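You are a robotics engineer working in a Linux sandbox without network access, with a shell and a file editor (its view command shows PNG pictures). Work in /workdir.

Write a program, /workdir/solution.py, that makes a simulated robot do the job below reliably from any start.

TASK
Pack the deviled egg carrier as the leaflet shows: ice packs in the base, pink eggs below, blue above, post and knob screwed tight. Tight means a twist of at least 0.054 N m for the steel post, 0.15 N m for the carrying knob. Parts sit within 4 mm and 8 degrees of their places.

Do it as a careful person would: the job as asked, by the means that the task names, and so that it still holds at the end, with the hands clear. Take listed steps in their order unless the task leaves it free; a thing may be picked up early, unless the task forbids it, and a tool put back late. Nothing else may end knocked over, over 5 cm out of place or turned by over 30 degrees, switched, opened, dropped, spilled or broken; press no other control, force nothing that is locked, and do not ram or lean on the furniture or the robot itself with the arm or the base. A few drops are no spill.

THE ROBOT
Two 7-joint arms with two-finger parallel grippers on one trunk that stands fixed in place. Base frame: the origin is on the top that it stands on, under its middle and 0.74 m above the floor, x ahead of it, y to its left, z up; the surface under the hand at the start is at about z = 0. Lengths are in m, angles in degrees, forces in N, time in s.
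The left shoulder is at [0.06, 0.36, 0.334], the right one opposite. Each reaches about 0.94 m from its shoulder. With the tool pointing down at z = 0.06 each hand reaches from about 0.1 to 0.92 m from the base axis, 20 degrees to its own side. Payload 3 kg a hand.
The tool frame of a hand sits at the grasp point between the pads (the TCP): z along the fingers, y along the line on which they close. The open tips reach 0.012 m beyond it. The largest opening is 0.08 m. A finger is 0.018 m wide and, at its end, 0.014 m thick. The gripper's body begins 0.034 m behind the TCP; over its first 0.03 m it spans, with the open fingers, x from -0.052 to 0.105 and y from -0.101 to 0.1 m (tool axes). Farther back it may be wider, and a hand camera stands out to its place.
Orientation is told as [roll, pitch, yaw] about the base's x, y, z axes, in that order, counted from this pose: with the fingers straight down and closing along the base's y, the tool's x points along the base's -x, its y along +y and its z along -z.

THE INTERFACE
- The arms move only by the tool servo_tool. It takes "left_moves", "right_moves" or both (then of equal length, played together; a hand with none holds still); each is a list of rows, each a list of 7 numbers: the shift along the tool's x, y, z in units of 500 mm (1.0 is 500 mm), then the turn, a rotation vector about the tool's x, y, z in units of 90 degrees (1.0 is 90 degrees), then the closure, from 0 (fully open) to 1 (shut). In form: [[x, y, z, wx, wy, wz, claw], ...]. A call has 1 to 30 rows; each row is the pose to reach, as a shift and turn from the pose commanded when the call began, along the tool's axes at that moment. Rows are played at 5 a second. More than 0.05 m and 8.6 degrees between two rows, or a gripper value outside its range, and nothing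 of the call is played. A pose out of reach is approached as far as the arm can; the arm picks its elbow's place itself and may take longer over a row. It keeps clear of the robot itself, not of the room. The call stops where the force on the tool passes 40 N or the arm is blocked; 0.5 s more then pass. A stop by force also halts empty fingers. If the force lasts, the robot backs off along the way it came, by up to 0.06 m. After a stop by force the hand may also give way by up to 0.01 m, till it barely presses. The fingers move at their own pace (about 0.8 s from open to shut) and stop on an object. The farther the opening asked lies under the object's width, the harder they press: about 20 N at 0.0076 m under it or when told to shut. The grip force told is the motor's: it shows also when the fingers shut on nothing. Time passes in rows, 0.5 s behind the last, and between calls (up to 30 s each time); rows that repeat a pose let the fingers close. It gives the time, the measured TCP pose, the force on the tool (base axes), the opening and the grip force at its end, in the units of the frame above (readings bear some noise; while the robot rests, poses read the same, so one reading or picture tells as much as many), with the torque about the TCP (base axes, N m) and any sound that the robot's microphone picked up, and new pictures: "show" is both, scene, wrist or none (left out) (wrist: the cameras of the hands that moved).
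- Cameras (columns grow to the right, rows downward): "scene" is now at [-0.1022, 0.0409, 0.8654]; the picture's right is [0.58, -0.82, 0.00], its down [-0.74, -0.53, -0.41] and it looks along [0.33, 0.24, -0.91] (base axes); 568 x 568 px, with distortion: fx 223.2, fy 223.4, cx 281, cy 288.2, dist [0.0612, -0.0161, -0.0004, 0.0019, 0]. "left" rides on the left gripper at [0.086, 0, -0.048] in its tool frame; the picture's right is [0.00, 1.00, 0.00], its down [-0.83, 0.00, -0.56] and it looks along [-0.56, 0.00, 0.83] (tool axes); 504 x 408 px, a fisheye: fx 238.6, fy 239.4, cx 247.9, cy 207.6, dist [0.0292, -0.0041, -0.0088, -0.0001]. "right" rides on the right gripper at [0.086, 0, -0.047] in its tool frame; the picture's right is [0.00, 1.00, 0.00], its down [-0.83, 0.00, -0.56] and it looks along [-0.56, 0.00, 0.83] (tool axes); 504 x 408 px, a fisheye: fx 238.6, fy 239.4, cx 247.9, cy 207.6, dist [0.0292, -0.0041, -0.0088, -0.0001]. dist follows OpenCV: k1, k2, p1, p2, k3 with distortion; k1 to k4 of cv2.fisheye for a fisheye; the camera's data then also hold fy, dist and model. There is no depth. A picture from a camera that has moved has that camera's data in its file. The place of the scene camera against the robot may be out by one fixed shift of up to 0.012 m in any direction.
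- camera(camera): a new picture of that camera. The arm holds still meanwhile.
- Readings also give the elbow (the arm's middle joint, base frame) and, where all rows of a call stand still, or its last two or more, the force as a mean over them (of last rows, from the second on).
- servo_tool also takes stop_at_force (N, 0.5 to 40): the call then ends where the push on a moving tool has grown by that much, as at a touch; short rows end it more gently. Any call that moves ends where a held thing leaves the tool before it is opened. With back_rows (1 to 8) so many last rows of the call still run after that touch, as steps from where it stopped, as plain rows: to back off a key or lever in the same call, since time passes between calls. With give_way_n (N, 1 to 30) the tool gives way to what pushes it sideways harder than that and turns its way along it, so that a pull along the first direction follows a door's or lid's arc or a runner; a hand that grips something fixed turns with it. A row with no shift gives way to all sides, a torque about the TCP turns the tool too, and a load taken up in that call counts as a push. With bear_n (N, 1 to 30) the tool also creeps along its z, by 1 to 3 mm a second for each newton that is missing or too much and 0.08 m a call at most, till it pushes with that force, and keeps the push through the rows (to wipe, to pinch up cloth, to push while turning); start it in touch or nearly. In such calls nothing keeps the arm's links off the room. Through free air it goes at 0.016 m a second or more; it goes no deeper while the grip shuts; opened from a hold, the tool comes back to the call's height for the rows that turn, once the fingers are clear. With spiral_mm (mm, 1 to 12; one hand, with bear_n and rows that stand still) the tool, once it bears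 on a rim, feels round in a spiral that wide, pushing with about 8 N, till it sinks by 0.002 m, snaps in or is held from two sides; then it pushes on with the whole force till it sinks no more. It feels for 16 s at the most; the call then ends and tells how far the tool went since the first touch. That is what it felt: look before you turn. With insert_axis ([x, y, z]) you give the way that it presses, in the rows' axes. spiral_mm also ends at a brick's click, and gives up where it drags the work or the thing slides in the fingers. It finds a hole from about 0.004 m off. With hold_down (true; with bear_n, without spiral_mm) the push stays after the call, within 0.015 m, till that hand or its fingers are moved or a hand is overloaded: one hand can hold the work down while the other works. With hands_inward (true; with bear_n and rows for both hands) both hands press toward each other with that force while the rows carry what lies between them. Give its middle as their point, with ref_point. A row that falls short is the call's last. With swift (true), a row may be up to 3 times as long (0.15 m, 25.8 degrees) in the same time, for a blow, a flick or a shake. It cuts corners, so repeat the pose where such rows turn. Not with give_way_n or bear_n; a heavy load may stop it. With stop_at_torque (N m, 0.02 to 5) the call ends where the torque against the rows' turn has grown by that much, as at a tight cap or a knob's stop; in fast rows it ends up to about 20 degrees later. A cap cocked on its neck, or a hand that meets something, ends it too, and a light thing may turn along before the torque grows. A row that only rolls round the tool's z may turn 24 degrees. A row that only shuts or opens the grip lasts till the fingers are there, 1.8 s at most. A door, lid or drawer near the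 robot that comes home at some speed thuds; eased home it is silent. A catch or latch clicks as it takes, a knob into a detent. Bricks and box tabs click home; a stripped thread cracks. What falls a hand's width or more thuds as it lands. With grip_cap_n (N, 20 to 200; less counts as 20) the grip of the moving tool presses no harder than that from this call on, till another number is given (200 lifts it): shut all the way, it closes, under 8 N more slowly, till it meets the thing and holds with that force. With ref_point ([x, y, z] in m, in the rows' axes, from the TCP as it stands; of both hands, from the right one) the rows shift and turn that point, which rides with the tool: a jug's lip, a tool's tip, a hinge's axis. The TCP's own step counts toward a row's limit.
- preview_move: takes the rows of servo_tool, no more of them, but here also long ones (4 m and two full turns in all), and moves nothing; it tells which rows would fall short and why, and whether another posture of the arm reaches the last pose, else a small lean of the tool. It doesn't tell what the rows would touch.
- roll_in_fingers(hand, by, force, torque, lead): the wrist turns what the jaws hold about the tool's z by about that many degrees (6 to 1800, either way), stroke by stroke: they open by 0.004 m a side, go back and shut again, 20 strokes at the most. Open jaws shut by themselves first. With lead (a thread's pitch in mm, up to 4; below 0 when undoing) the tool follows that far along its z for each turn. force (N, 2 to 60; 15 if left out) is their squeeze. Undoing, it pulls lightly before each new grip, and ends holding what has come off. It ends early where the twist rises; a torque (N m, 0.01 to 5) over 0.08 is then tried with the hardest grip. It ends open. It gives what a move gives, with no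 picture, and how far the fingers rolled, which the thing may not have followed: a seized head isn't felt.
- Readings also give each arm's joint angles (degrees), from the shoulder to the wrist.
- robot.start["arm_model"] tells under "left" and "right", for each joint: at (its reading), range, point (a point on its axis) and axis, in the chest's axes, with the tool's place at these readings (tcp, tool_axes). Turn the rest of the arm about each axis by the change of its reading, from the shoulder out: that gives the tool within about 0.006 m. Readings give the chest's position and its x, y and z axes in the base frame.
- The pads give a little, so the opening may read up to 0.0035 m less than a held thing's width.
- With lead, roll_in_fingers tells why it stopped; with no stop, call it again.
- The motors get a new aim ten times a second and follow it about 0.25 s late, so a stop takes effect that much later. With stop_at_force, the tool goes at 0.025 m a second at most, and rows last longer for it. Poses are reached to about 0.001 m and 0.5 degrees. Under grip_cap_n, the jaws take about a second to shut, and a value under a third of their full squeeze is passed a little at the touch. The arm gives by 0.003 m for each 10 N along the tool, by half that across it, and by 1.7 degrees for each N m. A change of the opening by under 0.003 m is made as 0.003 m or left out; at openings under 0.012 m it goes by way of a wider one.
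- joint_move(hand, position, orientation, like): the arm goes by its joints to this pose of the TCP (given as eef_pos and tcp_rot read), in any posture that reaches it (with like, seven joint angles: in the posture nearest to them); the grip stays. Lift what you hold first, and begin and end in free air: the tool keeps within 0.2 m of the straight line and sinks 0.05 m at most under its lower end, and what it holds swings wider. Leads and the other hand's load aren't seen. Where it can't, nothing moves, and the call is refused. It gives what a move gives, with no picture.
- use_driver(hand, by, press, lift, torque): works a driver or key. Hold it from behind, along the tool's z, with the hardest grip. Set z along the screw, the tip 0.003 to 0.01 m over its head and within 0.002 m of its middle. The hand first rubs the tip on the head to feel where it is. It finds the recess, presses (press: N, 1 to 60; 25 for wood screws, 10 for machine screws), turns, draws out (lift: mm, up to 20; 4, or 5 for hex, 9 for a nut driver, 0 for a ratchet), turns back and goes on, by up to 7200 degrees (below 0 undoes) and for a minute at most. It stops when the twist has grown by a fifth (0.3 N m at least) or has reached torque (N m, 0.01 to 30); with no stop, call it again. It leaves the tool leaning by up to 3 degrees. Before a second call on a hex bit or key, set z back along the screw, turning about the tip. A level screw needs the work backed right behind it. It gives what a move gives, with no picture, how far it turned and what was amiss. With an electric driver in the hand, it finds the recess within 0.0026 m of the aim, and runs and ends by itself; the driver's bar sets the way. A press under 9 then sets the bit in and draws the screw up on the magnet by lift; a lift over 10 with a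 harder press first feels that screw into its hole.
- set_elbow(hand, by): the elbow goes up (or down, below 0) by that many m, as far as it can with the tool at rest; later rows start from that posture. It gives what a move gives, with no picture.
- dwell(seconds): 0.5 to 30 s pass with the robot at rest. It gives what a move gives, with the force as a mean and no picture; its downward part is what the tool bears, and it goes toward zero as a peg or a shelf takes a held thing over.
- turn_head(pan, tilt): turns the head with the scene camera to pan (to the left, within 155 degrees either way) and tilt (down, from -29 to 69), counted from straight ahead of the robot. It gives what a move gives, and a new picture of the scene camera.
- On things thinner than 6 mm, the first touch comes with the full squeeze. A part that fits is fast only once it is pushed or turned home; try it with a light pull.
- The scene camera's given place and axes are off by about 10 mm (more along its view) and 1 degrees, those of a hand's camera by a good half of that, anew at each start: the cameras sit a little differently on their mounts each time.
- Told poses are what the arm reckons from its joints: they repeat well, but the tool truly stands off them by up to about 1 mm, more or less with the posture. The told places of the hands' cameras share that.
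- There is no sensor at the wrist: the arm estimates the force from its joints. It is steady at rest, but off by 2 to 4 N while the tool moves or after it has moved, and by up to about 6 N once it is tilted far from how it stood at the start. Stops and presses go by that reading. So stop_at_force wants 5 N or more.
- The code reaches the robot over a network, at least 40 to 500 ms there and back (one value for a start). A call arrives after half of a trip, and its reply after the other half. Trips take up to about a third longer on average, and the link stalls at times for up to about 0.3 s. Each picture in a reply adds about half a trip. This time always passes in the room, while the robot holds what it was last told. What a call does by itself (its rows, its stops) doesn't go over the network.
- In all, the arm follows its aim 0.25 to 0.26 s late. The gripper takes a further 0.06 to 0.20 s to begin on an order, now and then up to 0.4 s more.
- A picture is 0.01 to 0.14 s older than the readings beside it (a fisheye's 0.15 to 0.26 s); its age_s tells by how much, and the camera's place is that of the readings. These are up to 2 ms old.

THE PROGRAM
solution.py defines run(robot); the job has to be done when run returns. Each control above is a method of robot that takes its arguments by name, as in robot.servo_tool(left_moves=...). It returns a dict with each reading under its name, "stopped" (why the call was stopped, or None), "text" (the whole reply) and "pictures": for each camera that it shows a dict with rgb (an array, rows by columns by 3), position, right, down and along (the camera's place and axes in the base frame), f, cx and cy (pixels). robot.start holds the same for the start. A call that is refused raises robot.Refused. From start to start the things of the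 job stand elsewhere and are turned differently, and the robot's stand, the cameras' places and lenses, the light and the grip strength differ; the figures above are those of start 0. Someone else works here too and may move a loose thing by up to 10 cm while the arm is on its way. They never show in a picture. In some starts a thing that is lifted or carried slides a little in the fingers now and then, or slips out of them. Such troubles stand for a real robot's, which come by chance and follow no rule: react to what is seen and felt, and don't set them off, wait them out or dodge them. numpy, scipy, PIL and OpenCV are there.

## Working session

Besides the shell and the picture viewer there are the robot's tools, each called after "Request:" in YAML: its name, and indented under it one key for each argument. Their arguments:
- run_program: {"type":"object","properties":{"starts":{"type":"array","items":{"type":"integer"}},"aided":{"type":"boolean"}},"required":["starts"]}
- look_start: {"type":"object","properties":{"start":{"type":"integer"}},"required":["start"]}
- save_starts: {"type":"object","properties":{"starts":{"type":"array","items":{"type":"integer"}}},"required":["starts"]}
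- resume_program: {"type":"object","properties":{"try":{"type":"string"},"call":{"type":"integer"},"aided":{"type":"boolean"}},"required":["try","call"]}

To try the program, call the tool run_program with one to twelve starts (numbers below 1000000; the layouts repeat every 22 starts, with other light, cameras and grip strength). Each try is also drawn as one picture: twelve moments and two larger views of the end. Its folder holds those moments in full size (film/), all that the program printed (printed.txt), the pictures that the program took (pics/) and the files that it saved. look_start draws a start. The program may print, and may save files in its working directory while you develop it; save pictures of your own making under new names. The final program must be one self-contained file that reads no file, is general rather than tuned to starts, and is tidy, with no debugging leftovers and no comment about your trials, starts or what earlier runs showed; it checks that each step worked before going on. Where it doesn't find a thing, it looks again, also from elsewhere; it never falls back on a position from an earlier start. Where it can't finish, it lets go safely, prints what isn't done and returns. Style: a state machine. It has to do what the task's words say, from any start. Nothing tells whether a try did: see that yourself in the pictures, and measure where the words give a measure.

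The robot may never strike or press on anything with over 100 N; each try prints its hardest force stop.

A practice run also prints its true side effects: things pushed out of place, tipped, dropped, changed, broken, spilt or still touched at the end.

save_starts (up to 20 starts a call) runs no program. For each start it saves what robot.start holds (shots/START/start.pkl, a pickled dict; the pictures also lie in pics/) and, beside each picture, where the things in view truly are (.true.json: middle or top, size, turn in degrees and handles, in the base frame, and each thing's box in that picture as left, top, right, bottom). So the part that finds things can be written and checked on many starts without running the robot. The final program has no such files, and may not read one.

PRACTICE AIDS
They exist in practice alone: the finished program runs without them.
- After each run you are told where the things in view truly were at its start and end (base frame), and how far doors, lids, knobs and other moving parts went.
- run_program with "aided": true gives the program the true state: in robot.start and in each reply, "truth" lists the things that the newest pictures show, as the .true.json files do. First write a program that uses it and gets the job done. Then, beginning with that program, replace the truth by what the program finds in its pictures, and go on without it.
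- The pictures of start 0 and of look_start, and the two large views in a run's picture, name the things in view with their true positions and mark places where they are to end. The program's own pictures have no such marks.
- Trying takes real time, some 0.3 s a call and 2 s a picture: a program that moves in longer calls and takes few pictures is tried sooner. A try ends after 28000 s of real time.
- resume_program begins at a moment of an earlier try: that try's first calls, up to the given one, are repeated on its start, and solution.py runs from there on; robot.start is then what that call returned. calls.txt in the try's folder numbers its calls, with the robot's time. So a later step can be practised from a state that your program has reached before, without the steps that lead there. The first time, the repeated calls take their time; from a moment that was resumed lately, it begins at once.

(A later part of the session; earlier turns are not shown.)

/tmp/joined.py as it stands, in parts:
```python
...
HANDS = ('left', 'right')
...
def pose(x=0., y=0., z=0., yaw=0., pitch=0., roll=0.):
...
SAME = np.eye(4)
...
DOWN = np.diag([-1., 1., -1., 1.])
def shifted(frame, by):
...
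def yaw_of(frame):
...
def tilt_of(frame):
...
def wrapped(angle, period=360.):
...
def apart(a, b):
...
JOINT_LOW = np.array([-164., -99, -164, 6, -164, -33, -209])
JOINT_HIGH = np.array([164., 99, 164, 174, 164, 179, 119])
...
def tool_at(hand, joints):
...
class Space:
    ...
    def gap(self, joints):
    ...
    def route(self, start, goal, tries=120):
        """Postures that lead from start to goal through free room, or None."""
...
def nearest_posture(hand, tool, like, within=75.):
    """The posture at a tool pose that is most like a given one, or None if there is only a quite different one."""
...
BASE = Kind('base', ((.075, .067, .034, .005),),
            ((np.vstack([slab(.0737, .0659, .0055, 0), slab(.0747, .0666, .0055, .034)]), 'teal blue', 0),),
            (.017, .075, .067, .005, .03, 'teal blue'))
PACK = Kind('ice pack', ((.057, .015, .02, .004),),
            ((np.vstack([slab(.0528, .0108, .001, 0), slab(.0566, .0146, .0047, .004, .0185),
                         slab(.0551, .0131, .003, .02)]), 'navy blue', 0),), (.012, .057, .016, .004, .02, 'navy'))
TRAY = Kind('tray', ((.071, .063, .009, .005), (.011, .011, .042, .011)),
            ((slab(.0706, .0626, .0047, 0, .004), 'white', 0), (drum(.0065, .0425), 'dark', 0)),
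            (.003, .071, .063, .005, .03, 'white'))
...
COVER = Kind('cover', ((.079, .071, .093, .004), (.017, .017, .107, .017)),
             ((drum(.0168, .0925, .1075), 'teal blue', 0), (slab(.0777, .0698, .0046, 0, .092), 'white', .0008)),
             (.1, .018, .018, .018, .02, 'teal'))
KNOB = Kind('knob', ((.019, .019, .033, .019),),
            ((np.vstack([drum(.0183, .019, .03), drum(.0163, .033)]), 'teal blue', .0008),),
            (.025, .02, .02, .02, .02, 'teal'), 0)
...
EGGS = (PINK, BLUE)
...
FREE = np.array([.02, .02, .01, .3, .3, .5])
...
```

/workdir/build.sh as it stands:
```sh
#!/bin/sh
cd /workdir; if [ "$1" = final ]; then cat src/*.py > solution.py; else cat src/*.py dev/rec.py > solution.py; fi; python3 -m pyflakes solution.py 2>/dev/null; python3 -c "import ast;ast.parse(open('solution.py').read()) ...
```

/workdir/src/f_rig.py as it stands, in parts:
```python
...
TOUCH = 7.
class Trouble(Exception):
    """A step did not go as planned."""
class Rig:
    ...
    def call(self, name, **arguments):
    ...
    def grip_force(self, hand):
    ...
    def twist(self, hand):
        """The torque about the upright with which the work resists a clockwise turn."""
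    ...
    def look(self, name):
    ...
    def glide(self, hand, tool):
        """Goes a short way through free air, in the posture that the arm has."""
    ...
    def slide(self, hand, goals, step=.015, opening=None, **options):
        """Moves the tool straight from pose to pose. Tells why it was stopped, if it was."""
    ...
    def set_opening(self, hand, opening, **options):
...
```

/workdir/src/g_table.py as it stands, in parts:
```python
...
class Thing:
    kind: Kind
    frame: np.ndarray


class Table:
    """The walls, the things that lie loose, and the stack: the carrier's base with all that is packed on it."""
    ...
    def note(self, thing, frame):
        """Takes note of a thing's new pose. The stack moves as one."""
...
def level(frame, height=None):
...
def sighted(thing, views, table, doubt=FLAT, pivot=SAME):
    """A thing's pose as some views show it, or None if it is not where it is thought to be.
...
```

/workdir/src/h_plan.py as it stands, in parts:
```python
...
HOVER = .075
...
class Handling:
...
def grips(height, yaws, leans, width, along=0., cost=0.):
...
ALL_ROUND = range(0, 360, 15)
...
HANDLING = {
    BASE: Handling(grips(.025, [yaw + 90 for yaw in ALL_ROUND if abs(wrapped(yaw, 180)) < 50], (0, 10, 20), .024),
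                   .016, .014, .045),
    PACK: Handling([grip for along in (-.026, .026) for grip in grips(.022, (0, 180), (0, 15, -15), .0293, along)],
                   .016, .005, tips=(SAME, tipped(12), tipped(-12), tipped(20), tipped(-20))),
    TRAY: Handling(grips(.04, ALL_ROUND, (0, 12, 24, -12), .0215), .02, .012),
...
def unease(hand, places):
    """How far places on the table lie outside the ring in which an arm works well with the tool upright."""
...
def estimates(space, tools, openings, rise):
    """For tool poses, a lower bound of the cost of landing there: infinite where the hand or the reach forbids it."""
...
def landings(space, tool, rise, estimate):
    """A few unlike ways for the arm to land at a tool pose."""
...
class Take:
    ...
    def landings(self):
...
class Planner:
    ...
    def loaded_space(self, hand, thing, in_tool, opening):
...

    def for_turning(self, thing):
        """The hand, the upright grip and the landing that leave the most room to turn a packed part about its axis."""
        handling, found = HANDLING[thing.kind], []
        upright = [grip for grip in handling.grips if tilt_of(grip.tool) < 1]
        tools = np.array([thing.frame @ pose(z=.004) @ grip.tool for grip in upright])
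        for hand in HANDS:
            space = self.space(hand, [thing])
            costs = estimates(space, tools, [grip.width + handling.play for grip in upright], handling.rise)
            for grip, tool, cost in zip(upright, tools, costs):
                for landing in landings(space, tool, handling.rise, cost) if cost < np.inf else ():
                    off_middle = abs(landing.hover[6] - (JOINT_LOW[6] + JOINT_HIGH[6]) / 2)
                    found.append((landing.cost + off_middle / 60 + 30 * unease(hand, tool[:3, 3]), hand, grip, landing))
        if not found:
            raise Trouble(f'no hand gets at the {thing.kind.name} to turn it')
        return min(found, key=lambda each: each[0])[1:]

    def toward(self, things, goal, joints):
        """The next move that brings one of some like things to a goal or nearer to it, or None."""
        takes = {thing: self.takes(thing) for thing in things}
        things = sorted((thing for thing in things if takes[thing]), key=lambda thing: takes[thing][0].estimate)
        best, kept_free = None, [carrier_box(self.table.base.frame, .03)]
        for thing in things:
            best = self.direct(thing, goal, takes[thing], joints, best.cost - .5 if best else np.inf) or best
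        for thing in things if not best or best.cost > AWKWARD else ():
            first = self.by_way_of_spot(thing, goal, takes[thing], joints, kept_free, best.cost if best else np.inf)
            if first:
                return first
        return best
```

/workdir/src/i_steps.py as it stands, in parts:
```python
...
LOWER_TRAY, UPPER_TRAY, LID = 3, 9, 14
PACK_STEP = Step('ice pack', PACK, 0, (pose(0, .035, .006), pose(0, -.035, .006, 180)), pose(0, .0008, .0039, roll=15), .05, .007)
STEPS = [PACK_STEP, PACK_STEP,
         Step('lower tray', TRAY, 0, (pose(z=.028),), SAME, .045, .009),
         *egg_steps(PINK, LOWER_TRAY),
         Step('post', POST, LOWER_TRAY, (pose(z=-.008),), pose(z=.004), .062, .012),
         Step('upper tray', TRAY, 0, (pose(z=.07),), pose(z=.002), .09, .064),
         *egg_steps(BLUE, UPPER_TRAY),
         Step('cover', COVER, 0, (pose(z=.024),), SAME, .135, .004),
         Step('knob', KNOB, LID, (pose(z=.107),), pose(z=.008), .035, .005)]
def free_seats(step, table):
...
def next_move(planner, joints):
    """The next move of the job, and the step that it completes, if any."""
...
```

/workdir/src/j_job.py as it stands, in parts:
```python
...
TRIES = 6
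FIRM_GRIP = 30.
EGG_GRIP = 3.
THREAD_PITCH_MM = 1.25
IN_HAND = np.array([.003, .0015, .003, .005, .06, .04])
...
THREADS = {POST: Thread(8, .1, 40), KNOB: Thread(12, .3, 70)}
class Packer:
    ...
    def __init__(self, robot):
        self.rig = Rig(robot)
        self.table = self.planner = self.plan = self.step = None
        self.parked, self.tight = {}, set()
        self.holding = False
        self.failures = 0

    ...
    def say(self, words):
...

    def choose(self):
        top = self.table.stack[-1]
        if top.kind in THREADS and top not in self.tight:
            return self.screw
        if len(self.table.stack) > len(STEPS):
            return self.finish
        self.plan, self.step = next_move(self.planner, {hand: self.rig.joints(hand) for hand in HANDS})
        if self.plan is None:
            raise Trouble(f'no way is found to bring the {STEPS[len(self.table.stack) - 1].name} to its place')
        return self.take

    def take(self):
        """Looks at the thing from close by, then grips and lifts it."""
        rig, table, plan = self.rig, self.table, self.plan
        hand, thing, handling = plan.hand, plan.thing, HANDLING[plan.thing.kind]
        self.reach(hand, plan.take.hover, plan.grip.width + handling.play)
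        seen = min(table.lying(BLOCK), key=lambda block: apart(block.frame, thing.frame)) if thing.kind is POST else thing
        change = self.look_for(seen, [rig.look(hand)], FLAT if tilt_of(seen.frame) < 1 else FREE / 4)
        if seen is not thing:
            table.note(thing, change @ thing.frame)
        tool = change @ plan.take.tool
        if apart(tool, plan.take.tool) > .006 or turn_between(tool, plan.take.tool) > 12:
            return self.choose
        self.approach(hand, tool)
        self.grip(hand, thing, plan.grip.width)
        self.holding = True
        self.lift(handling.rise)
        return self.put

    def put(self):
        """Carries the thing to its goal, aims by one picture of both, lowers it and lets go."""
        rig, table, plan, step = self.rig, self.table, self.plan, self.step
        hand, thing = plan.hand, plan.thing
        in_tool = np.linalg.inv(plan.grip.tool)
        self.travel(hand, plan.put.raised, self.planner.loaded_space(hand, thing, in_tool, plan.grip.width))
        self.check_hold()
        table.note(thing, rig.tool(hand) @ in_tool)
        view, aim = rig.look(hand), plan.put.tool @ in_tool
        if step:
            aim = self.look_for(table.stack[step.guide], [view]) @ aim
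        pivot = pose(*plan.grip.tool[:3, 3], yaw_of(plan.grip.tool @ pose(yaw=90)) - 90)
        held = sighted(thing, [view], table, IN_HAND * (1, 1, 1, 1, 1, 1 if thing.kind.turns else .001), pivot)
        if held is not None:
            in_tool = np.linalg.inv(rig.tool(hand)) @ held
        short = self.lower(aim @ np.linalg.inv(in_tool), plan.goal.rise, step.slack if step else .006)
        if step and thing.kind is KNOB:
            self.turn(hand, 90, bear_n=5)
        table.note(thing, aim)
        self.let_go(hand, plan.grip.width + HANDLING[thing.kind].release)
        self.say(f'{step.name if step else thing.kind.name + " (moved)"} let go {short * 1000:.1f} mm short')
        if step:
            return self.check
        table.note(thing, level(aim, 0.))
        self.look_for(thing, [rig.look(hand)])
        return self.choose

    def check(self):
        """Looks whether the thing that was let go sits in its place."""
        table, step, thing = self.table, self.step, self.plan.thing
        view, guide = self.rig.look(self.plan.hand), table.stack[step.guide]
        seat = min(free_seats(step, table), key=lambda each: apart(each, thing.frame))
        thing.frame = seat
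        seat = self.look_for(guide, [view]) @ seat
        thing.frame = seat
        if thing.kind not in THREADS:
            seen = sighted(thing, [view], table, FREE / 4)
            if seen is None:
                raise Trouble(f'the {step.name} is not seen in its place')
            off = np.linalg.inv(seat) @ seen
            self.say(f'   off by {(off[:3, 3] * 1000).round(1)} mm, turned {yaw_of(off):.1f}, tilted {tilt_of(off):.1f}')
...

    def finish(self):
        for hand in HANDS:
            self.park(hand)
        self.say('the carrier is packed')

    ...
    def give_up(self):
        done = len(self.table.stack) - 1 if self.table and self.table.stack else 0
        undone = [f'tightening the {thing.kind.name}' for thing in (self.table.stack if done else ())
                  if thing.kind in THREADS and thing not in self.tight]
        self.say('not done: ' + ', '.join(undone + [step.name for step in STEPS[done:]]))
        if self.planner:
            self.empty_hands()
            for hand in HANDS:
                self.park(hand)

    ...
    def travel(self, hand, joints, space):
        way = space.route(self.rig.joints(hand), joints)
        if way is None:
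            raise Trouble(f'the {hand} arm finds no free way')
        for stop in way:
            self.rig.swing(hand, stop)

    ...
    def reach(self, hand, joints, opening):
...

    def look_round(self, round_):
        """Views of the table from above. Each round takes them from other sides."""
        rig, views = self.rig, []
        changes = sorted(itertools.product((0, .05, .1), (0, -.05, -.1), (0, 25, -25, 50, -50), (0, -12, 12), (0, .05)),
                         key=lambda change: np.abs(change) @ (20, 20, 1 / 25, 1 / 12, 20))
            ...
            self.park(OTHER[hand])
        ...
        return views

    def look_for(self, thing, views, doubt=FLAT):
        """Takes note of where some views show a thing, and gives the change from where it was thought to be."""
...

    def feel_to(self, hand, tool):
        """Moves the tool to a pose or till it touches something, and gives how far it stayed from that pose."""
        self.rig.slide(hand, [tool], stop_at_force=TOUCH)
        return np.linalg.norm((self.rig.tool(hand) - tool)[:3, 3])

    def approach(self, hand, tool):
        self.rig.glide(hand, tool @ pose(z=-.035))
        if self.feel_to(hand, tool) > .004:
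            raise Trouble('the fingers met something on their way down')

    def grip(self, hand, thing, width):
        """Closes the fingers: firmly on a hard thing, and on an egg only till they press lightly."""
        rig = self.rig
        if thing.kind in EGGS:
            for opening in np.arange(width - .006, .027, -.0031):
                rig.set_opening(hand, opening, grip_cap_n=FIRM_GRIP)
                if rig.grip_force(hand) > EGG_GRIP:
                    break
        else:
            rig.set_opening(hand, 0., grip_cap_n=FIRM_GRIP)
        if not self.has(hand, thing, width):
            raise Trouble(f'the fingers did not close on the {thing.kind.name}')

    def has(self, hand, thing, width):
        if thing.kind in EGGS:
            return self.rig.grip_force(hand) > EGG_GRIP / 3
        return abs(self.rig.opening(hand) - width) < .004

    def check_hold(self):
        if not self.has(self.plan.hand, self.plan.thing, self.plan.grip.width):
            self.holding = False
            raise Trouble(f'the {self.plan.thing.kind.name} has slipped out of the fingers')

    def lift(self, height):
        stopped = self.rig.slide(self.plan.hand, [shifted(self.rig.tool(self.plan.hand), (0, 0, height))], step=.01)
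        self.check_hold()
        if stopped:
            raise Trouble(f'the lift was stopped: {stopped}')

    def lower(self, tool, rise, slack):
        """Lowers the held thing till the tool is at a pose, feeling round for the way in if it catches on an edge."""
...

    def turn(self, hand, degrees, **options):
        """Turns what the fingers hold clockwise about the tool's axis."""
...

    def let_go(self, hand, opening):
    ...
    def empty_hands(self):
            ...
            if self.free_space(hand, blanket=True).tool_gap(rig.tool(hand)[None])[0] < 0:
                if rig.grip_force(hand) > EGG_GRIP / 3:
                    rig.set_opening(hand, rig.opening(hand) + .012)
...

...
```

```bash
cd /workdir && python3 - <<'E'
import re
def sub(f,a,b,n=1):
    s=open(f).read(); assert s.count(a)>=1,(f,a[:50]); open(f,'w').write(s.replace(a,b) if n==0 else s.replace(a,b,n))
G,H,I,J,F='src/g_table.py','src/h_plan.py','src/i_steps.py','src/j_job.py','src/f_rig.py'
sub(G,"""    kind: Kind
    frame: np.ndarray

""","""    kind: Kind
    frame: np.ndarray
    home: bool = False  # whether it is known to sit right, or to be tight

""")
sub(H,"""    BASE: Handling(grips(.025, [yaw + 90 for yaw in ALL_ROUND if abs(wrapped(yaw, 180)) < 50], (0, 10, 20), .024),
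                   .016, .014, .045),""","""    BASE: Handling(grips(.025, (80, 90, 100, 260, 270, 280), (0, 10, 20, -10), .024), .012, .011, .045),""")
s=open(H).read(); a=s.index("    def for_turning"); b=s.index("    def toward")
s=s[:a]+'''    def upright_over(self, thing, height, opening):
        """The hand and the landing that set the tool upright at some height in a packed part, with room to turn it."""
        tools, found = np.array([thing.frame @ pose(z=height, yaw=yaw) @ DOWN for yaw in ALL_ROUND]), []
        for hand in HANDS:
            space = self.space(hand, [thing, self.table.base])
            for tool, cost in zip(tools, estimates(space, tools, [opening] * len(tools), HOVER)):
                for landing in landings(space, tool, HOVER, cost) if cost < np.inf else ():
                    off_middle = abs(landing.hover[6] - (JOINT_LOW[6] + JOINT_HIGH[6]) / 2)
                    found.append((landing.cost + off_middle / 60 + 30 * unease(hand, tool[:3, 3]), hand, landing))
        if not found:
            raise Trouble(f'no hand gets at the {thing.kind.name} from above')
        return min(found, key=lambda each: each[0])[1:]

'''+s[b:]
open(H,'w').write(s)
sub(I,"(pose(0, .035, .006), pose(0, -.035, .006, 180)), pose(0, .0008, .0039, roll=15), .05, .007)","(pose(0, .034, .006), pose(0, -.034, .006, 180)),\n                 pose(0, .0018, .0039, roll=15), .05, .007)")
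sub(I,"pose(z=.024),), SAME, .135, .004)","pose(z=.024),), SAME, .135, .013)")

s=open(J).read()
def swap(start,end,new):
    global s
    a=s.index(start); b=s.index(end,a); s=s[:a]+new+s[b:]
s=s.replace("""FIRM_GRIP = 30.
EGG_GRIP = 3.
""","""FINGER_TIP = .012
EGG_GRIP = 2.2
SEATED = .0018
""").replace("self.parked, self.tight = {}, set()","self.parked = {}")
swap("    def choose(self)","    def take(self)",'''    def choose(self):
        stack = self.table.stack
        if stack[-1].kind in THREADS and not stack[-1].home:
            return self.screw
        if len(stack) > len(STEPS):
            return self.finish
        self.plan, self.step = next_move(self.planner, {hand: self.rig.joints(hand) for hand in HANDS})
        if self.plan is None:
            raise Trouble(f'no way is found to bring the {STEPS[len(stack) - 1].name} to its place')
        if self.step and self.step.kind is TRAY and any(thing.kind is PACK and not thing.home for thing in stack):
            return self.press
        return self.take

''')
swap("    def put(self)","    def finish(self)",'''    def put(self):
        """Carries the thing to its goal, aims by one picture of both, lowers it and lets go."""
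        rig, table, plan, step = self.rig, self.table, self.plan, self.step
        hand, thing = plan.hand, plan.thing
        in_tool = np.linalg.inv(plan.grip.tool)
        space = self.planner.loaded_space(hand, thing, in_tool, plan.grip.width)
        self.travel(hand, self.viewpoint(space), space)
        self.check_hold()
        table.note(thing, rig.tool(hand) @ in_tool)
        view, aim = rig.look(hand), plan.put.tool @ in_tool
        if step:
            aim = self.look_for(table.stack[step.guide], [view]) @ aim
        pivot = pose(*plan.grip.tool[:3, 3], yaw_of(plan.grip.tool @ pose(yaw=90)) - 90)
        held = sighted(thing, [view], table, IN_HAND * (1, 1, 1, 1, 1, 1 if thing.kind.turns else .001), pivot)
        if held is not None:
            in_tool = np.linalg.inv(rig.tool(hand)) @ held
        self.travel(hand, plan.put.raised, space)
        tool = aim @ np.linalg.inv(in_tool)
        short = self.lower(tool, plan.goal.rise, step.slack if step else .006)
        if step and (thing.kind is COVER or step is STEPS[LOWER_TRAY - 1]):
            short = self.work_in(hand, tool[2, 3], 1.5)
        if step and thing.kind is KNOB:
            self.turn(hand, 90, bear_n=5)
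        table.note(thing, aim)
        self.let_go(hand, plan.grip.width + HANDLING[thing.kind].release)
        self.say(f'{step.name if step else thing.kind.name + " (moved)"} let go {short * 1000:.1f} mm short')
        if step:
            return self.check
        table.note(thing, level(aim, 0.))
        self.look_for(thing, [rig.look(hand)])
        return self.choose

    def check(self):
        """Looks whether the thing that was let go sits in its place."""
        table, step, thing = self.table, self.step, self.plan.thing
        view, guide = self.rig.look(self.plan.hand), table.stack[step.guide]
        seat = min(free_seats(step, table), key=lambda each: apart(each, thing.frame))
        thing.frame = seat
        seat = self.look_for(guide, [view]) @ seat
        thing.frame = seat
        if thing.kind not in THREADS:
            seen = sighted(thing, [view], table, FREE / 4)
            if seen is None:
                raise Trouble(f'the {step.name} is not seen in its place')
            off = np.linalg.inv(seat) @ seen
            self.say(f'   off by {(off[:3, 3] * 1000).round(1)} mm, turned {yaw_of(off):.1f}, tilted {tilt_of(off):.1f}')
            if thing.kind is TRAY:
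                thing.frame = level(seen, seat[2, 3])
        table.loose.remove(thing)
        table.stack.append(thing)
        self.failures = 0
        return self.choose

    def press(self):
        """Feels with shut fingers whether an ice pack is down between its brackets, and works it in."""
        pack = next(thing for thing in self.table.stack if thing.kind is PACK and not thing.home)
        hand, landing = self.planner.upright_over(pack, PACK.tiers[0][2] + FINGER_TIP, 0.)
        self.reach(hand, landing.hover, 0.)
        tool = self.look_for(self.table.base, [self.rig.look(hand)]) @ landing.tool
        self.rig.glide(hand, tool @ pose(z=-.025))
        self.feel_to(hand, tool @ pose(z=.002))
        short = self.work_in(hand, tool[2, 3], 0.)
        self.say(f'ice pack pressed, {short * 1000:.1f} mm short')
        self.rig.slide(hand, [tool @ pose(z=-.03)], step=.01)
        self.rig.swing(hand, landing.hover)
        pack.home = True
        return self.choose

    def screw(self):
        """Runs the post or the knob in till it stops, then turns it tight."""
        rig, table, thing = self.rig, self.table, self.table.stack[-1]
        thread, handling = THREADS[thing.kind], HANDLING[thing.kind]
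        grip = handling.grips[0]
        opening = grip.width + handling.play
        hand, landing = self.planner.upright_over(thing, grip.tool[2, 3] + .004, opening)
        self.reach(hand, landing.hover, opening)
        guide = table.stack[STEPS[len(table.stack) - 2].guide]
        tool = self.look_for(guide, [rig.look(hand)]) @ landing.tool
        self.approach(hand, tool)
        for _ in range(0, thread.turns, 2):
            reply = rig.call('roll_in_fingers', hand=hand, by=720, force=15, torque=thread.stop, lead=THREAD_PITCH_MM)
            rig.asked[hand] = rig.opening(hand)
            self.say(f'   {reply["stopped"]}')
            tool[:3, 3] = rig.tool(hand)[:3, 3]
            rig.set_opening(hand, opening)
            rig.swing(hand, nearest_posture(hand, tool, landing.hover, 180))
            if reply['stopped']:
                break
        else:
            raise Trouble(f'the {thing.kind.name} does not come home')
        self.grip(hand, thing, grip.width)
        self.turn(hand, thread.extra, bear_n=6)
        self.say(f'{thing.kind.name} turned tight, twist {rig.twist(hand):.2f} N m')
        self.let_go(hand, opening)
        self.look_for(guide, [rig.look(hand)])
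        thing.home, self.failures = True, 0
        return self.choose

''')
s=s.replace("if thing.kind in THREADS and thing not in self.tight]","if thing.kind in THREADS and not thing.home]")
s=s.replace('''        way = space.route(self.rig.joints(hand), joints)
        if way is None:
            raise Trouble(f'the {hand} arm finds no free way')
''','''        if np.abs(self.rig.joints(hand) - joints).max() < 2:
            return
        way = space.route(self.rig.joints(hand), joints)
        if way is None:
            raise Trouble(f'the {hand} arm finds no free way')
''')
s=s.replace('''    def look_round(self, round_):''','''    def viewpoint(self, space):
        """The posture from which the hand's camera sees the goal: over it, or drawn back if the load would hide it."""
        plan = self.plan
        if self.step and plan.thing.kind in (TRAY, COVER):
            over = tool_at(plan.hand, plan.put.raised)
            for back, up in itertools.product((.11, .08, .05), (.02, .06)):
                tool = shifted(over, pose(yaw=yaw_of(over))[:3, :3] @ (-back, 0, up))
                joints = nearest_posture(plan.hand, tool, plan.put.raised)
                if joints is not None and space.gap(joints) > .01:
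                    return joints
        return plan.put.raised

    def look_round(self, round_):''')
swap("    def feel_to(self","    def lower(self",'''    def feel_to(self, hand, tool):
        """Moves the tool to a pose or till it touches something, and gives how far it stayed from that pose.

        The arm's own friction can pass for a touch, so a stop only counts once a further try gets no nearer.
        """
        left = np.inf
        for _ in range(4):
            stopped = self.rig.slide(hand, [tool], stop_at_force=TOUCH)
            left, before = np.linalg.norm((self.rig.tool(hand) - tool)[:3, 3]), left
            if not stopped or left < .004 or left > before - .001:
                break
        return left

    def approach(self, hand, tool):
        self.rig.glide(hand, tool @ pose(z=-.035))
        if self.feel_to(hand, tool) > .004:
            raise Trouble('the fingers met something on their way down')

    def grip(self, hand, thing, width):
        """Closes the fingers: firmly on a hard thing, and on an egg only till they press lightly."""
        self.rig.set_opening(hand, width - .0065 if thing.kind in EGGS else 0.)
        if not self.has(hand, thing, width):
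            raise Trouble(f'the fingers did not close on the {thing.kind.name}')

    def has(self, hand, thing, width):
        """Whether the fingers hold a thing. Where they are loose on an egg, they close a little further to tell."""
        rig = self.rig
        if thing.kind not in EGGS:
            return abs(rig.opening(hand) - width) < .004
        for opening in np.arange(rig.opening(hand) - .0032, .029, -.0032):
            if rig.grip_force(hand) < EGG_GRIP:
                rig.set_opening(hand, opening)
        return rig.grip_force(hand) >= EGG_GRIP / 2

    def check_hold(self):
        if not self.has(self.plan.hand, self.plan.thing, self.plan.grip.width):
            self.holding = False
            raise Trouble(f'the {self.plan.thing.kind.name} has slipped out of the fingers')

    def lift(self, height):
        top = shifted(self.rig.tool(self.plan.hand), (0, 0, height))
        for _ in range(2):
            stopped = self.rig.slide(self.plan.hand, [top], step=.01)
            self.check_hold()
            if not stopped:
                return
        raise Trouble(f'the lift was stopped: {stopped}')

''')
s=s.replace('''    def turn(self, hand, degrees''','''    def work_in(self, hand, height, twist):
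        """Bears down lightly and circles, so that a part that has caught on an edge drops, and the tool with it."""
        rig, middle = self.rig, self.rig.tool(hand)
        for radius in (.002, .0035, .005):
            middle[2, 3] = rig.tool(hand)[2, 3]
            rounds = [shifted(middle, radius * np.array([np.cos(turn), np.sin(turn), 0]))
                      for turn in np.linspace(0, 6 * np.pi, 25)]
            for tool, swing in zip(rounds, np.sin(np.linspace(0, 4 * np.pi, 25)) * twist * radius / .002):
                tool[:3, :3] = pose(yaw=swing)[:3, :3] @ tool[:3, :3]
            rig.slide(hand, rounds + [middle] * 3, bear_n=3, insert_axis=(-middle[2, :3]).tolist())
            short = rig.tool(hand)[2, 3] - height
            if short < SEATED:
                return short
        raise Trouble('a part stays caught on an edge')

    def turn(self, hand, degrees''')
s=s.replace("if rig.grip_force(hand) > EGG_GRIP / 3:","if rig.grip_force(hand) > EGG_GRIP / 2:")
open(J,'w').write(s)
E
export OMP_NUM_THREADS=1; ./build.sh; cat dev/t_job.py; (python3 dev/t_job.py 0 1 2 3 4 5 6 7 8 9 10 > /tmp/a.txt &  python3 dev/t_job.py 11 12 13 14 15 16 17 18 19 20 21 > /tmp/b.txt; wait); cat /tmp/a.txt /tmp/b.txt | cut -c1-200
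```

```text
1935 solution.py
import sys; sys.path.insert(0,'/workdir/dev')
from t_plan import *
def desc(p):
    z=p.take.tool; return f"{p.hand[0].upper()}:{p.thing.kind.name.split()[-1] if p.thing.kind not in EGGS else p.thing.kind.name[0]}{'' if tilt_of(z)<3 else '/%d'%tilt_of(z)}{'F' if abs(p.take.hover[4])>100 else ''}{'f' if abs(p.put.hover[4])>100 else ''}({p.cost:.1f})"
def apply(tb,p,joints,P):
    F=p.put.tool@np.linalg.inv(p.grip.tool); tb.note(p.thing,level(F,0.)); joints.update(P); joints[p.hand]=p.put.hover
def sim(n):
    tb=world(n); P=parks(tb); pl=Planner(tb,P); joints=dict(P); out=[]; t0=time.time(); worst=0
    while len(tb.stack)<=len(STEPS) and len(out)<30:
        t=time.time(); p,step=next_move(pl,joints); worst=max(worst,time.time()-t)
        if p is None: out.append('STUCK '+STEPS[len(tb.stack)-1].name); break
        apply(tb,p,joints,P)
        if step:
            p.thing.frame=min(free_seats(step,tb),key=lambda F:apart(F,p.thing.frame)); tb.loose.remove(p.thing); tb.stack.append(p.thing); out.append(desc(p))
        else: out.append('*'+desc(p)+(str(p.thing.frame[:2,3].round(2)) if p.thing.kind is BASE else ''))
    print(n,f'{time.time()-t0:.0f}s/{worst:.0f}s',len(out),' '.join(o for o in out if o[0] in '*S' or float(o.split('(')[1].split(')')[0])>2.9 or 'f(' in o or 'F' in o),flush=True)
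if __name__=='__main__':
    for n in map(int,sys.argv[1:]): sim(n)
0 24s/4s 18 L:packf(3.4) *L:b(1.3) *L:base/20(0.5)[0.41 0.45] L:tray/11F(4.1) *L:b/44(4.5)
1 31s/5s 17 *R:base(0.3)[0.34 0.13] R:p/14(3.4) L:b/14(3.6) R:b/14(4.0) *L:knob/12(1.5)
2 34s/9s 17 L:pack/12f(4.5) *L:base/19(0.6)[0.41 0.45] L:p/14F(5.7) *R:knob/23(1.3)
3 31s/8s 18 L:pack/15(3.3) L:pack/11f(4.9) *L:b/26(3.3) *L:base/19(0.6)[0.41 0.46] L:p/12(3.2) L:p/44(3.6) *R:tray/24(1.7) L:knobF(3.5)
4 22s/4s 17 L:pack/12f(3.9) *L:base/20(0.6)[0.41 0.45] L:p/52(3.0) *R:knob/12(1.3)
5 21s/3s 16 *R:base(0.1)[0.35 0.14] R:p/30F(4.4) L:b/45(3.1)
6 26s/8s 17 *L:base/9(0.5)[0.38 0.54] L:p/44(3.9) *R:tray/24(1.9)
7 26s/4s 18 *R:p/17(2.6) *L:b/44(3.8) *L:knob/12(0.9)
8 23s/5s 18 *R:b/30(1.7) *R:base(0.3)[0.36 0.15] *R:p/29(4.5) L:b/21(6.1)
9 24s/5s 17 *L:b/33(2.6) *R:base(0.2)[0.35 0.14] L:b(3.6) L:b/45(3.3)
10 24s/6s 18 *L:pack/11(3.6) L:pack/12f(4.2) *L:base/20(0.7)[0.41 0.45] L:p/44(4.9) L:tray/23(4.0) *R:knob/24(2.6)
11 24s/3s 17 L:packf(2.5) L:pack/11(3.6) *L:base/19(0.7)[0.42 0.43] *R:knob/24(1.3)
12 21s/2s 17 *L:b/22(3.8) *R:base/9(2.3)[0.4  0.32] L:b/44(4.1)
13 26s/3s 18 *R:b/12(2.2) *R:base(0.3)[0.33 0.12] L:p/15(3.1) *L:p/44(5.0) R:b/29(3.0)
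14 21s/4s 17 L:pack/19f(3.8) *L:base/19(0.5)[0.42 0.44] R:p/44(4.6) L:b/44(4.2) *R:knob/23(1.4)
15 22s/3s 17 *L:base/9(0.6)[0.37 0.55] L:p/44(3.7) L:tray/11F(4.3) *R:knob/11(0.8)
16 52s/32s 17 L:pack/19f(4.4) *L:base/20(1.7)[0.41 0.45] L:p/44(3.7) *R:tray/24(1.3) L:b/14(3.1)
17 26s/6s 19 *R:b/14(1.6) *L:b/14(2.5) *R:p/29(4.8) L:b/10(3.7) *L:knob/23(1.3)
18 21s/3s 16 *R:base(0.3)[0.36 0.15]
19 21s/3s 17 L:pack(3.0) L:pack/19f(4.4) *L:base/19(1.1)[0.42 0.43] L:tray/24(3.9) *R:knob/24(1.3)
20 23s/6s 18 *L:base/19(1.0)[0.36 0.56] L:p/44(5.4) *R:tray/24(2.1) L:b/30(3.2) *R:knob/12(0.7)
21 23s/3s 16 L:b/14F(4.1) R:b/44(4.0) *L:knob/23(1.6)
```

Request:
run_program:
  starts: [0,7,18,2]
  aided: true

```text
start 0: the program ran to its end; ended at 1927 s after 1032 calls; force stops 0; side effects: none; picture: runs/031_start0/film.png
truly, at the start (base frame, m): carrier base middle [0.301, 0.43, 0.017], turned -89.0 degrees; ice pack middle [0.414, 0.416, 0.01], turned -83.0 degrees; ice pack middle [0.47, 0.419, 0.01], turned -90.0 degrees; egg tray middle [0.183, 0.202, 0.021], turned -4.0 degrees; pink deviled egg middle [0.382, 0.609, 0.026], turned 149.0 degrees; pink deviled egg middle [0.311, 0.766, 0.016], turned -42.0 degrees; pink deviled egg middle [0.298, 0.646, 0.026], turned 96.0 degrees; egg tray middle [0.424, 0.264, 0.021], turned -88.0 degrees; blue deviled egg middle [0.27, 0.562, 0.026], turned 85.0 degrees; blue deviled egg middle [0.144, 0.465, 0.016], turned -64.0 degrees; blue deviled egg middle [0.168, 0.662, 0.016], turned -176.0 degrees; blue deviled egg middle [0.42, 0.535, 0.016], turned 173.0 degrees; clear cover middle [0.545, 0.069, 0.054], turned 107.0 degrees; steel post middle [0.238, 0.073, 0.066], turned -78.0 degrees;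 carrying knob middle [0.389, 0.041, 0.017], turned 161.0 degrees; blue dye cup middle [0.472, -0.143, 0.038], turned -90.0 degrees
truly, at the end (base frame, m): carrier base middle [0.403, 0.458, 0.017], turned -83.0 degrees; egg tray middle [0.403, 0.457, 0.091], turned 97.0 degrees; pink deviled egg middle [0.443, 0.424, 0.047], turned -85.0 degrees; pink deviled egg middle [0.434, 0.501, 0.047], turned 98.0 degrees; pink deviled egg middle [0.374, 0.415, 0.047], turned -82.0 degrees; pink deviled egg middle [0.363, 0.491, 0.047], turned 93.0 degrees; egg tray middle [0.403, 0.458, 0.049], turned -83.0 degrees; blue deviled egg middle [0.27, 0.562, 0.026], turned 86.0 degrees; blue deviled egg middle [0.144, 0.465, 0.016], turned -64.0 degrees; blue deviled egg middle [0.472, 0.763, 0.016], turned 137.0 degrees; clear cover middle [0.545, 0.069, 0.054], turned 107.0 degrees; steel post middle [0.403, 0.458, 0.082], turned -8.0 degrees; carrying knob middle [0.389, 0.041, 0.017], turned 161.0 degrees
   76 s  trouble in put: the ice pack does not go down into its place
  160 s  trouble in put: the ice pack does not go down into its place
  250 s  trouble in put: the ice pack does not go down into its place
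  348 s  trouble in put: the ice pack does not go down into its place
  478 s  trouble in put: the ice pack does not go down into its place
  699 s  trouble in put: a part stays caught on an edge
  866 s  trouble in take: the pink egg has slipped out of the fingers
  958 s  trouble in take: the pink egg has slipped out of the fingers
 1194 s  trouble in check: the base is not where it was
 1233 s  not found: base, tray
 1284 s  not found: tray
 1331 s  not found: base, tray
 1331 s  trouble in choose: no way is found to bring the upper tray to its place
 1380 s  not found: base, tray
 1430 s  not found: tray
 1476 s  not found: base, tray
 1476 s  trouble in choose: no way is found to bring the upper tray to its place
 1526 s  not found: tray
 1577 s  not found: tray
 1623 s  not found: base, tray
 1623 s  trouble in choose: no way is found to bring the upper tray to its place
 1674 s  not found: tray
 1723 s  not found: tray
 1769 s  not found: base, tray
 1769 s  trouble in choose: no way is found to bring the upper tray to its place
 1818 s  not found: tray
 1871 s  not found: tray
 1917 s  not found: base, tray
 1917 s  trouble in choose: no way is found to bring the upper tray to its place
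 1917 s  not done: upper tray, blue egg, blue egg, blue egg, blue egg, cover, knob
calls 1033 real 3264 cpu 192

start 7: the program ran to its end; ended at 1977 s after 991 calls; force stops 0; side effects: dc pink3 broken; picture: runs/031_start7/film.png
truly, at the start (base frame, m): carrier base middle [0.297, 0.145, 0.017], turned -90.0 degrees; ice pack middle [0.136, 0.121, 0.01], turned 32.0 degrees; ice pack middle [0.475, 0.148, 0.01], turned -88.0 degrees; egg tray middle [0.27, -0.036, 0.021], turned -86.0 degrees; pink deviled egg middle [0.411, 0.097, 0.016], turned 150.0 degrees; pink deviled egg middle [0.418, 0.242, 0.019], turned 6.0 degrees; pink deviled egg middle [0.311, 0.497, 0.016], turned -133.0 degrees; pink deviled egg middle [0.423, 0.519, 0.016], turned -119.0 degrees; egg tray middle [0.434, -0.041, 0.021], turned -83.0 degrees; blue deviled egg middle [0.153, 0.248, 0.016], turned 28.0 degrees; blue deviled egg middle [0.293, 0.307, 0.026], turned -98.0 degrees; blue deviled egg middle [0.414, 0.383, 0.026], turned 115.0 degrees; blue deviled egg middle [0.235, 0.401, 0.026], turned -61.0 degrees; clear cover middle [0.403, -0.255, 0.054], turned -176.0 degrees; steel post middle [0.263, -0.17, 0.066], turned -89.0 degrees; carrying knob middle [0.154, -0.162, 0.017], turned 121.0 degrees
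truly, at the end (base frame, m): carrier base middle [0.361, 0.152, 0.017], turned -98.0 degrees; egg tray middle [0.36, 0.152, 0.091], turned -101.0 degrees; pink deviled egg middle [0.33, 0.196, 0.047], turned -98.0 degrees; pink deviled egg middle [0.319, 0.118, 0.047], turned -98.0 degrees; pink deviled egg middle [0.391, 0.112, 0.047], turned 76.0 degrees; pink deviled egg middle [0.401, 0.185, 0.047], turned 82.0 degrees; egg tray middle [0.36, 0.152, 0.049], turned -99.0 degrees; blue deviled egg middle [0.144, -0.001, 0.016], turned 135.0 degrees; blue deviled egg middle [0.293, 0.307, 0.026], turned -98.0 degrees; blue deviled egg middle [0.414, 0.383, 0.026], turned 115.0 degrees; blue deviled egg middle [0.235, 0.401, 0.026], turned -61.0 degrees; clear cover middle [0.403, -0.255, 0.054], turned -176.0 degrees; steel post middle [0.361, 0.152, 0.082], turned -68.0 degrees; carrying knob middle [0.154, -0.162, 0.017], turned 121.0 degrees
  220 s  trouble in press: a part stays caught on an edge
  305 s  trouble in press: a part stays caught on an edge
  392 s  trouble in press: a part stays caught on an edge
  591 s  trouble in press: a part stays caught on an edge
  850 s  trouble in put: the pink egg has slipped out of the fingers
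  927 s  trouble in take: the pink egg has slipped out of the fingers
 1201 s  trouble in check: the base is not where it was
 1248 s  not found: tray
 1300 s  not found: base, tray
 1351 s  not found: base, tray
 1351 s  trouble in choose: no way is found to bring the upper tray to its place
 1403 s  not found: tray
 1453 s  not found: base, tray
 1505 s  not found: base, tray
 1505 s  trouble in choose: no way is found to bring the upper tray to its place
 1556 s  not found: tray
 1607 s  not found: base
 1658 s  not found: base, tray
 1658 s  trouble in choose: no way is found to bring the upper tray to its place
 1710 s  not found: tray
 1761 s  not found: base, tray
 1812 s  not found: base, tray
 1812 s  trouble in choose: no way is found to bring the upper tray to its place
 1863 s  not found: tray
 1914 s  not found: base, tray
 1967 s  not found: base, tray
 1967 s  trouble in choose: no way is found to bring the upper tray to its place
 1967 s  not done: upper tray, blue egg, blue egg, blue egg, blue egg, cover, knob
calls 992 real 3191 cpu 179

start 18: the program ran to its end; ended at 1263 s after 690 calls; force stops 0; side effects: none; picture: runs/031_start18/film.png
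truly, at the start (base frame, m): carrier base middle [0.297, 0.145, 0.017], turned -90.0 degrees; ice pack middle [0.407, 0.127, 0.01], turned -86.0 degrees; ice pack middle [0.476, 0.16, 0.01], turned -97.0 degrees; egg tray middle [0.287, -0.019, 0.021], turned -91.0 degrees; pink deviled egg middle [0.414, 0.466, 0.016], turned 43.0 degrees; pink deviled egg middle [0.322, 0.285, 0.026], turned -107.0 degrees; pink deviled egg middle [0.202, 0.267, 0.026], turned -174.0 degrees; pink deviled egg middle [0.23, 0.478, 0.016], turned -80.0 degrees; egg tray middle [0.435, -0.035, 0.021], turned -90.0 degrees; blue deviled egg middle [0.156, 0.115, 0.016], turned -62.0 degrees; blue deviled egg middle [0.299, 0.36, 0.026], turned -102.0 degrees; blue deviled egg middle [0.529, 0.466, 0.016], turned 138.0 degrees; blue deviled egg middle [0.15, 0.199, 0.016], turned -3.0 degrees; clear cover middle [0.503, -0.257, 0.054], turned 87.0 degrees; steel post middle [0.195, -0.267, 0.066], turned -83.0 degrees; carrying knob middle [0.325, -0.229, 0.017], turned 109.0 degrees
truly, at the end (base frame, m): carrier base middle [0.358, 0.15, 0.017], turned -92.0 degrees; egg tray middle [0.357, 0.151, 0.049], turned -92.0 degrees; pink deviled egg middle [0.395, 0.188, 0.047], turned -96.0 degrees; pink deviled egg middle [0.324, 0.192, 0.047], turned -92.0 degrees; pink deviled egg middle [0.32, 0.113, 0.047], turned 88.0 degrees; pink deviled egg middle [0.392, 0.111, 0.047], turned -87.0 degrees; egg tray middle [0.357, 0.15, 0.091], turned -94.0 degrees; blue deviled egg middle [0.156, 0.115, 0.016], turned -62.0 degrees; blue deviled egg middle [0.299, 0.36, 0.026], turned -102.0 degrees; blue deviled egg middle [0.529, 0.466, 0.016], turned 138.0 degrees; blue deviled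 egg middle [0.15, 0.199, 0.016], turned -3.0 degrees; clear cover middle [0.503, -0.257, 0.054], turned 87.0 degrees; steel post middle [0.358, 0.15, 0.082], turned -93.0 degrees; carrying knob middle [0.325, -0.229, 0.017], turned 109.0 degrees
  193 s  trouble in put: a part stays caught on an edge
  555 s  trouble in check: the base is not where it was
  599 s  not found: base, tray
  646 s  not found: base, tray
  692 s  not found: base, tray
  692 s  trouble in choose: no way is found to bring the upper tray to its place
  740 s  not found: base, tray
  787 s  not found: base, tray
  833 s  not found: base, tray
  833 s  trouble in choose: no way is found to bring the upper tray to its place
  880 s  not found: base, tray
  927 s  not found: base, tray
  973 s  not found: base, tray
  973 s  trouble in choose: no way is found to bring the upper tray to its place
 1020 s  not found: base, tray
 1067 s  not found: base, tray
 1113 s  not found: base, tray
 1113 s  trouble in choose: no way is found to bring the upper tray to its place
 1161 s  not found: base, tray
 1207 s  not found: base, tray
 1253 s  not found: base, tray
 1253 s  trouble in choose: no way is found to bring the upper tray to its place
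 1253 s  not done: upper tray, blue egg, blue egg, blue egg, blue egg, cover, knob
calls 691 real 2231 cpu 121

start 2: the program ran to its end; ended at 1544 s after 865 calls; force stops 1, the hardest at 40 N; side effects: dc pink1 broken; picture: runs/031_start2/film.png
truly, at the start (base frame, m): carrier base middle [0.301, 0.44, 0.017], turned -91.0 degrees; ice pack middle [0.419, 0.423, 0.01], turned -95.0 degrees; ice pack middle [0.472, 0.421, 0.01], turned -91.0 degrees; egg tray middle [0.262, 0.26, 0.021], turned -77.0 degrees; pink deviled egg middle [0.162, 0.439, 0.016], turned 90.0 degrees; pink deviled egg middle [0.173, 0.528, 0.016], turned 75.0 degrees; pink deviled egg middle [0.521, 0.769, 0.016], turned 178.0 degrees; pink deviled egg middle [0.468, 0.667, 0.026], turned -164.0 degrees; egg tray middle [0.421, 0.267, 0.021], turned -90.0 degrees; blue deviled egg middle [0.087, 0.586, 0.016], turned -25.0 degrees; blue deviled egg middle [0.244, 0.655, 0.026], turned -43.0 degrees; blue deviled egg middle [0.294, 0.787, 0.016], turned -104.0 degrees; blue deviled egg middle [0.392, 0.572, 0.026], turned 45.0 degrees; clear cover middle [0.467, 0.051, 0.054], turned 119.0 degrees; steel post middle [0.245, 0.06, 0.066], turned -76.0 degrees; carrying knob middle [0.118, 0.176, 0.017], turned 164.0 degrees
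truly, at the end (base frame, m): carrier base middle [0.409, 0.45, 0.017], turned -86.0 degrees; egg tray middle [0.409, 0.451, 0.091], turned -93.0 degrees; pink deviled egg middle [0.448, 0.414, 0.047], turned 90.0 degrees; pink deviled egg middle [0.376, 0.408, 0.047], turned 95.0 degrees; pink deviled egg middle [0.442, 0.491, 0.047], turned 94.0 degrees; pink deviled egg middle [0.37, 0.487, 0.047], turned -86.0 degrees; egg tray middle [0.409, 0.45, 0.049], turned -86.0 degrees; blue deviled egg middle [0.244, 0.655, 0.026], turned -43.0 degrees; blue deviled egg middle [0.294, 0.787, 0.016], turned -104.0 degrees; blue deviled egg middle [0.392, 0.572, 0.026], turned 45.0 degrees; clear cover middle [0.467, 0.051, 0.054], turned 119.0 degrees; steel post middle [0.409, 0.45, 0.082], turned 4.0 degrees; carrying knob middle [0.118, 0.176, 0.017], turned 164.0 degrees
  280 s  trouble in take: the pink egg has slipped out of the fingers
  369 s  trouble in take: joint_move was refused: it found no way there; nothing moved
  433 s  trouble in take: joint_move was refused: it found no way there; nothing moved
  497 s  trouble in take: joint_move was refused: it found no way there; nothing moved
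  592 s  trouble in take: the pink egg has slipped out of the fingers
  826 s  trouble in check: the base is not where it was
  865 s  not found: tray
  915 s  not found: tray
  960 s  not found: tray
  960 s  trouble in choose: no way is found to bring the upper tray to its place
 1008 s  not found: tray
 1058 s  not found: tray
 1103 s  not found: tray
 1103 s  trouble in choose: no way is found to bring the upper tray to its place
 1151 s  not found: tray
 1201 s  not found: tray
 1246 s  not found: tray
 1246 s  trouble in choose: no way is found to bring the upper tray to its place
 1295 s  not found: tray
 1344 s  not found: tray
 1390 s  not found: tray
 1390 s  trouble in choose: no way is found to bring the upper tray to its place
 1439 s  not found: tray
 1488 s  not found: tray
 1534 s  not found: tray
 1534 s  trouble in choose: no way is found to bring the upper tray to its place
 1534 s  not done: upper tray, blue egg, blue egg, blue egg, blue egg, cover, knob
calls 866 real 2615 cpu 171
```

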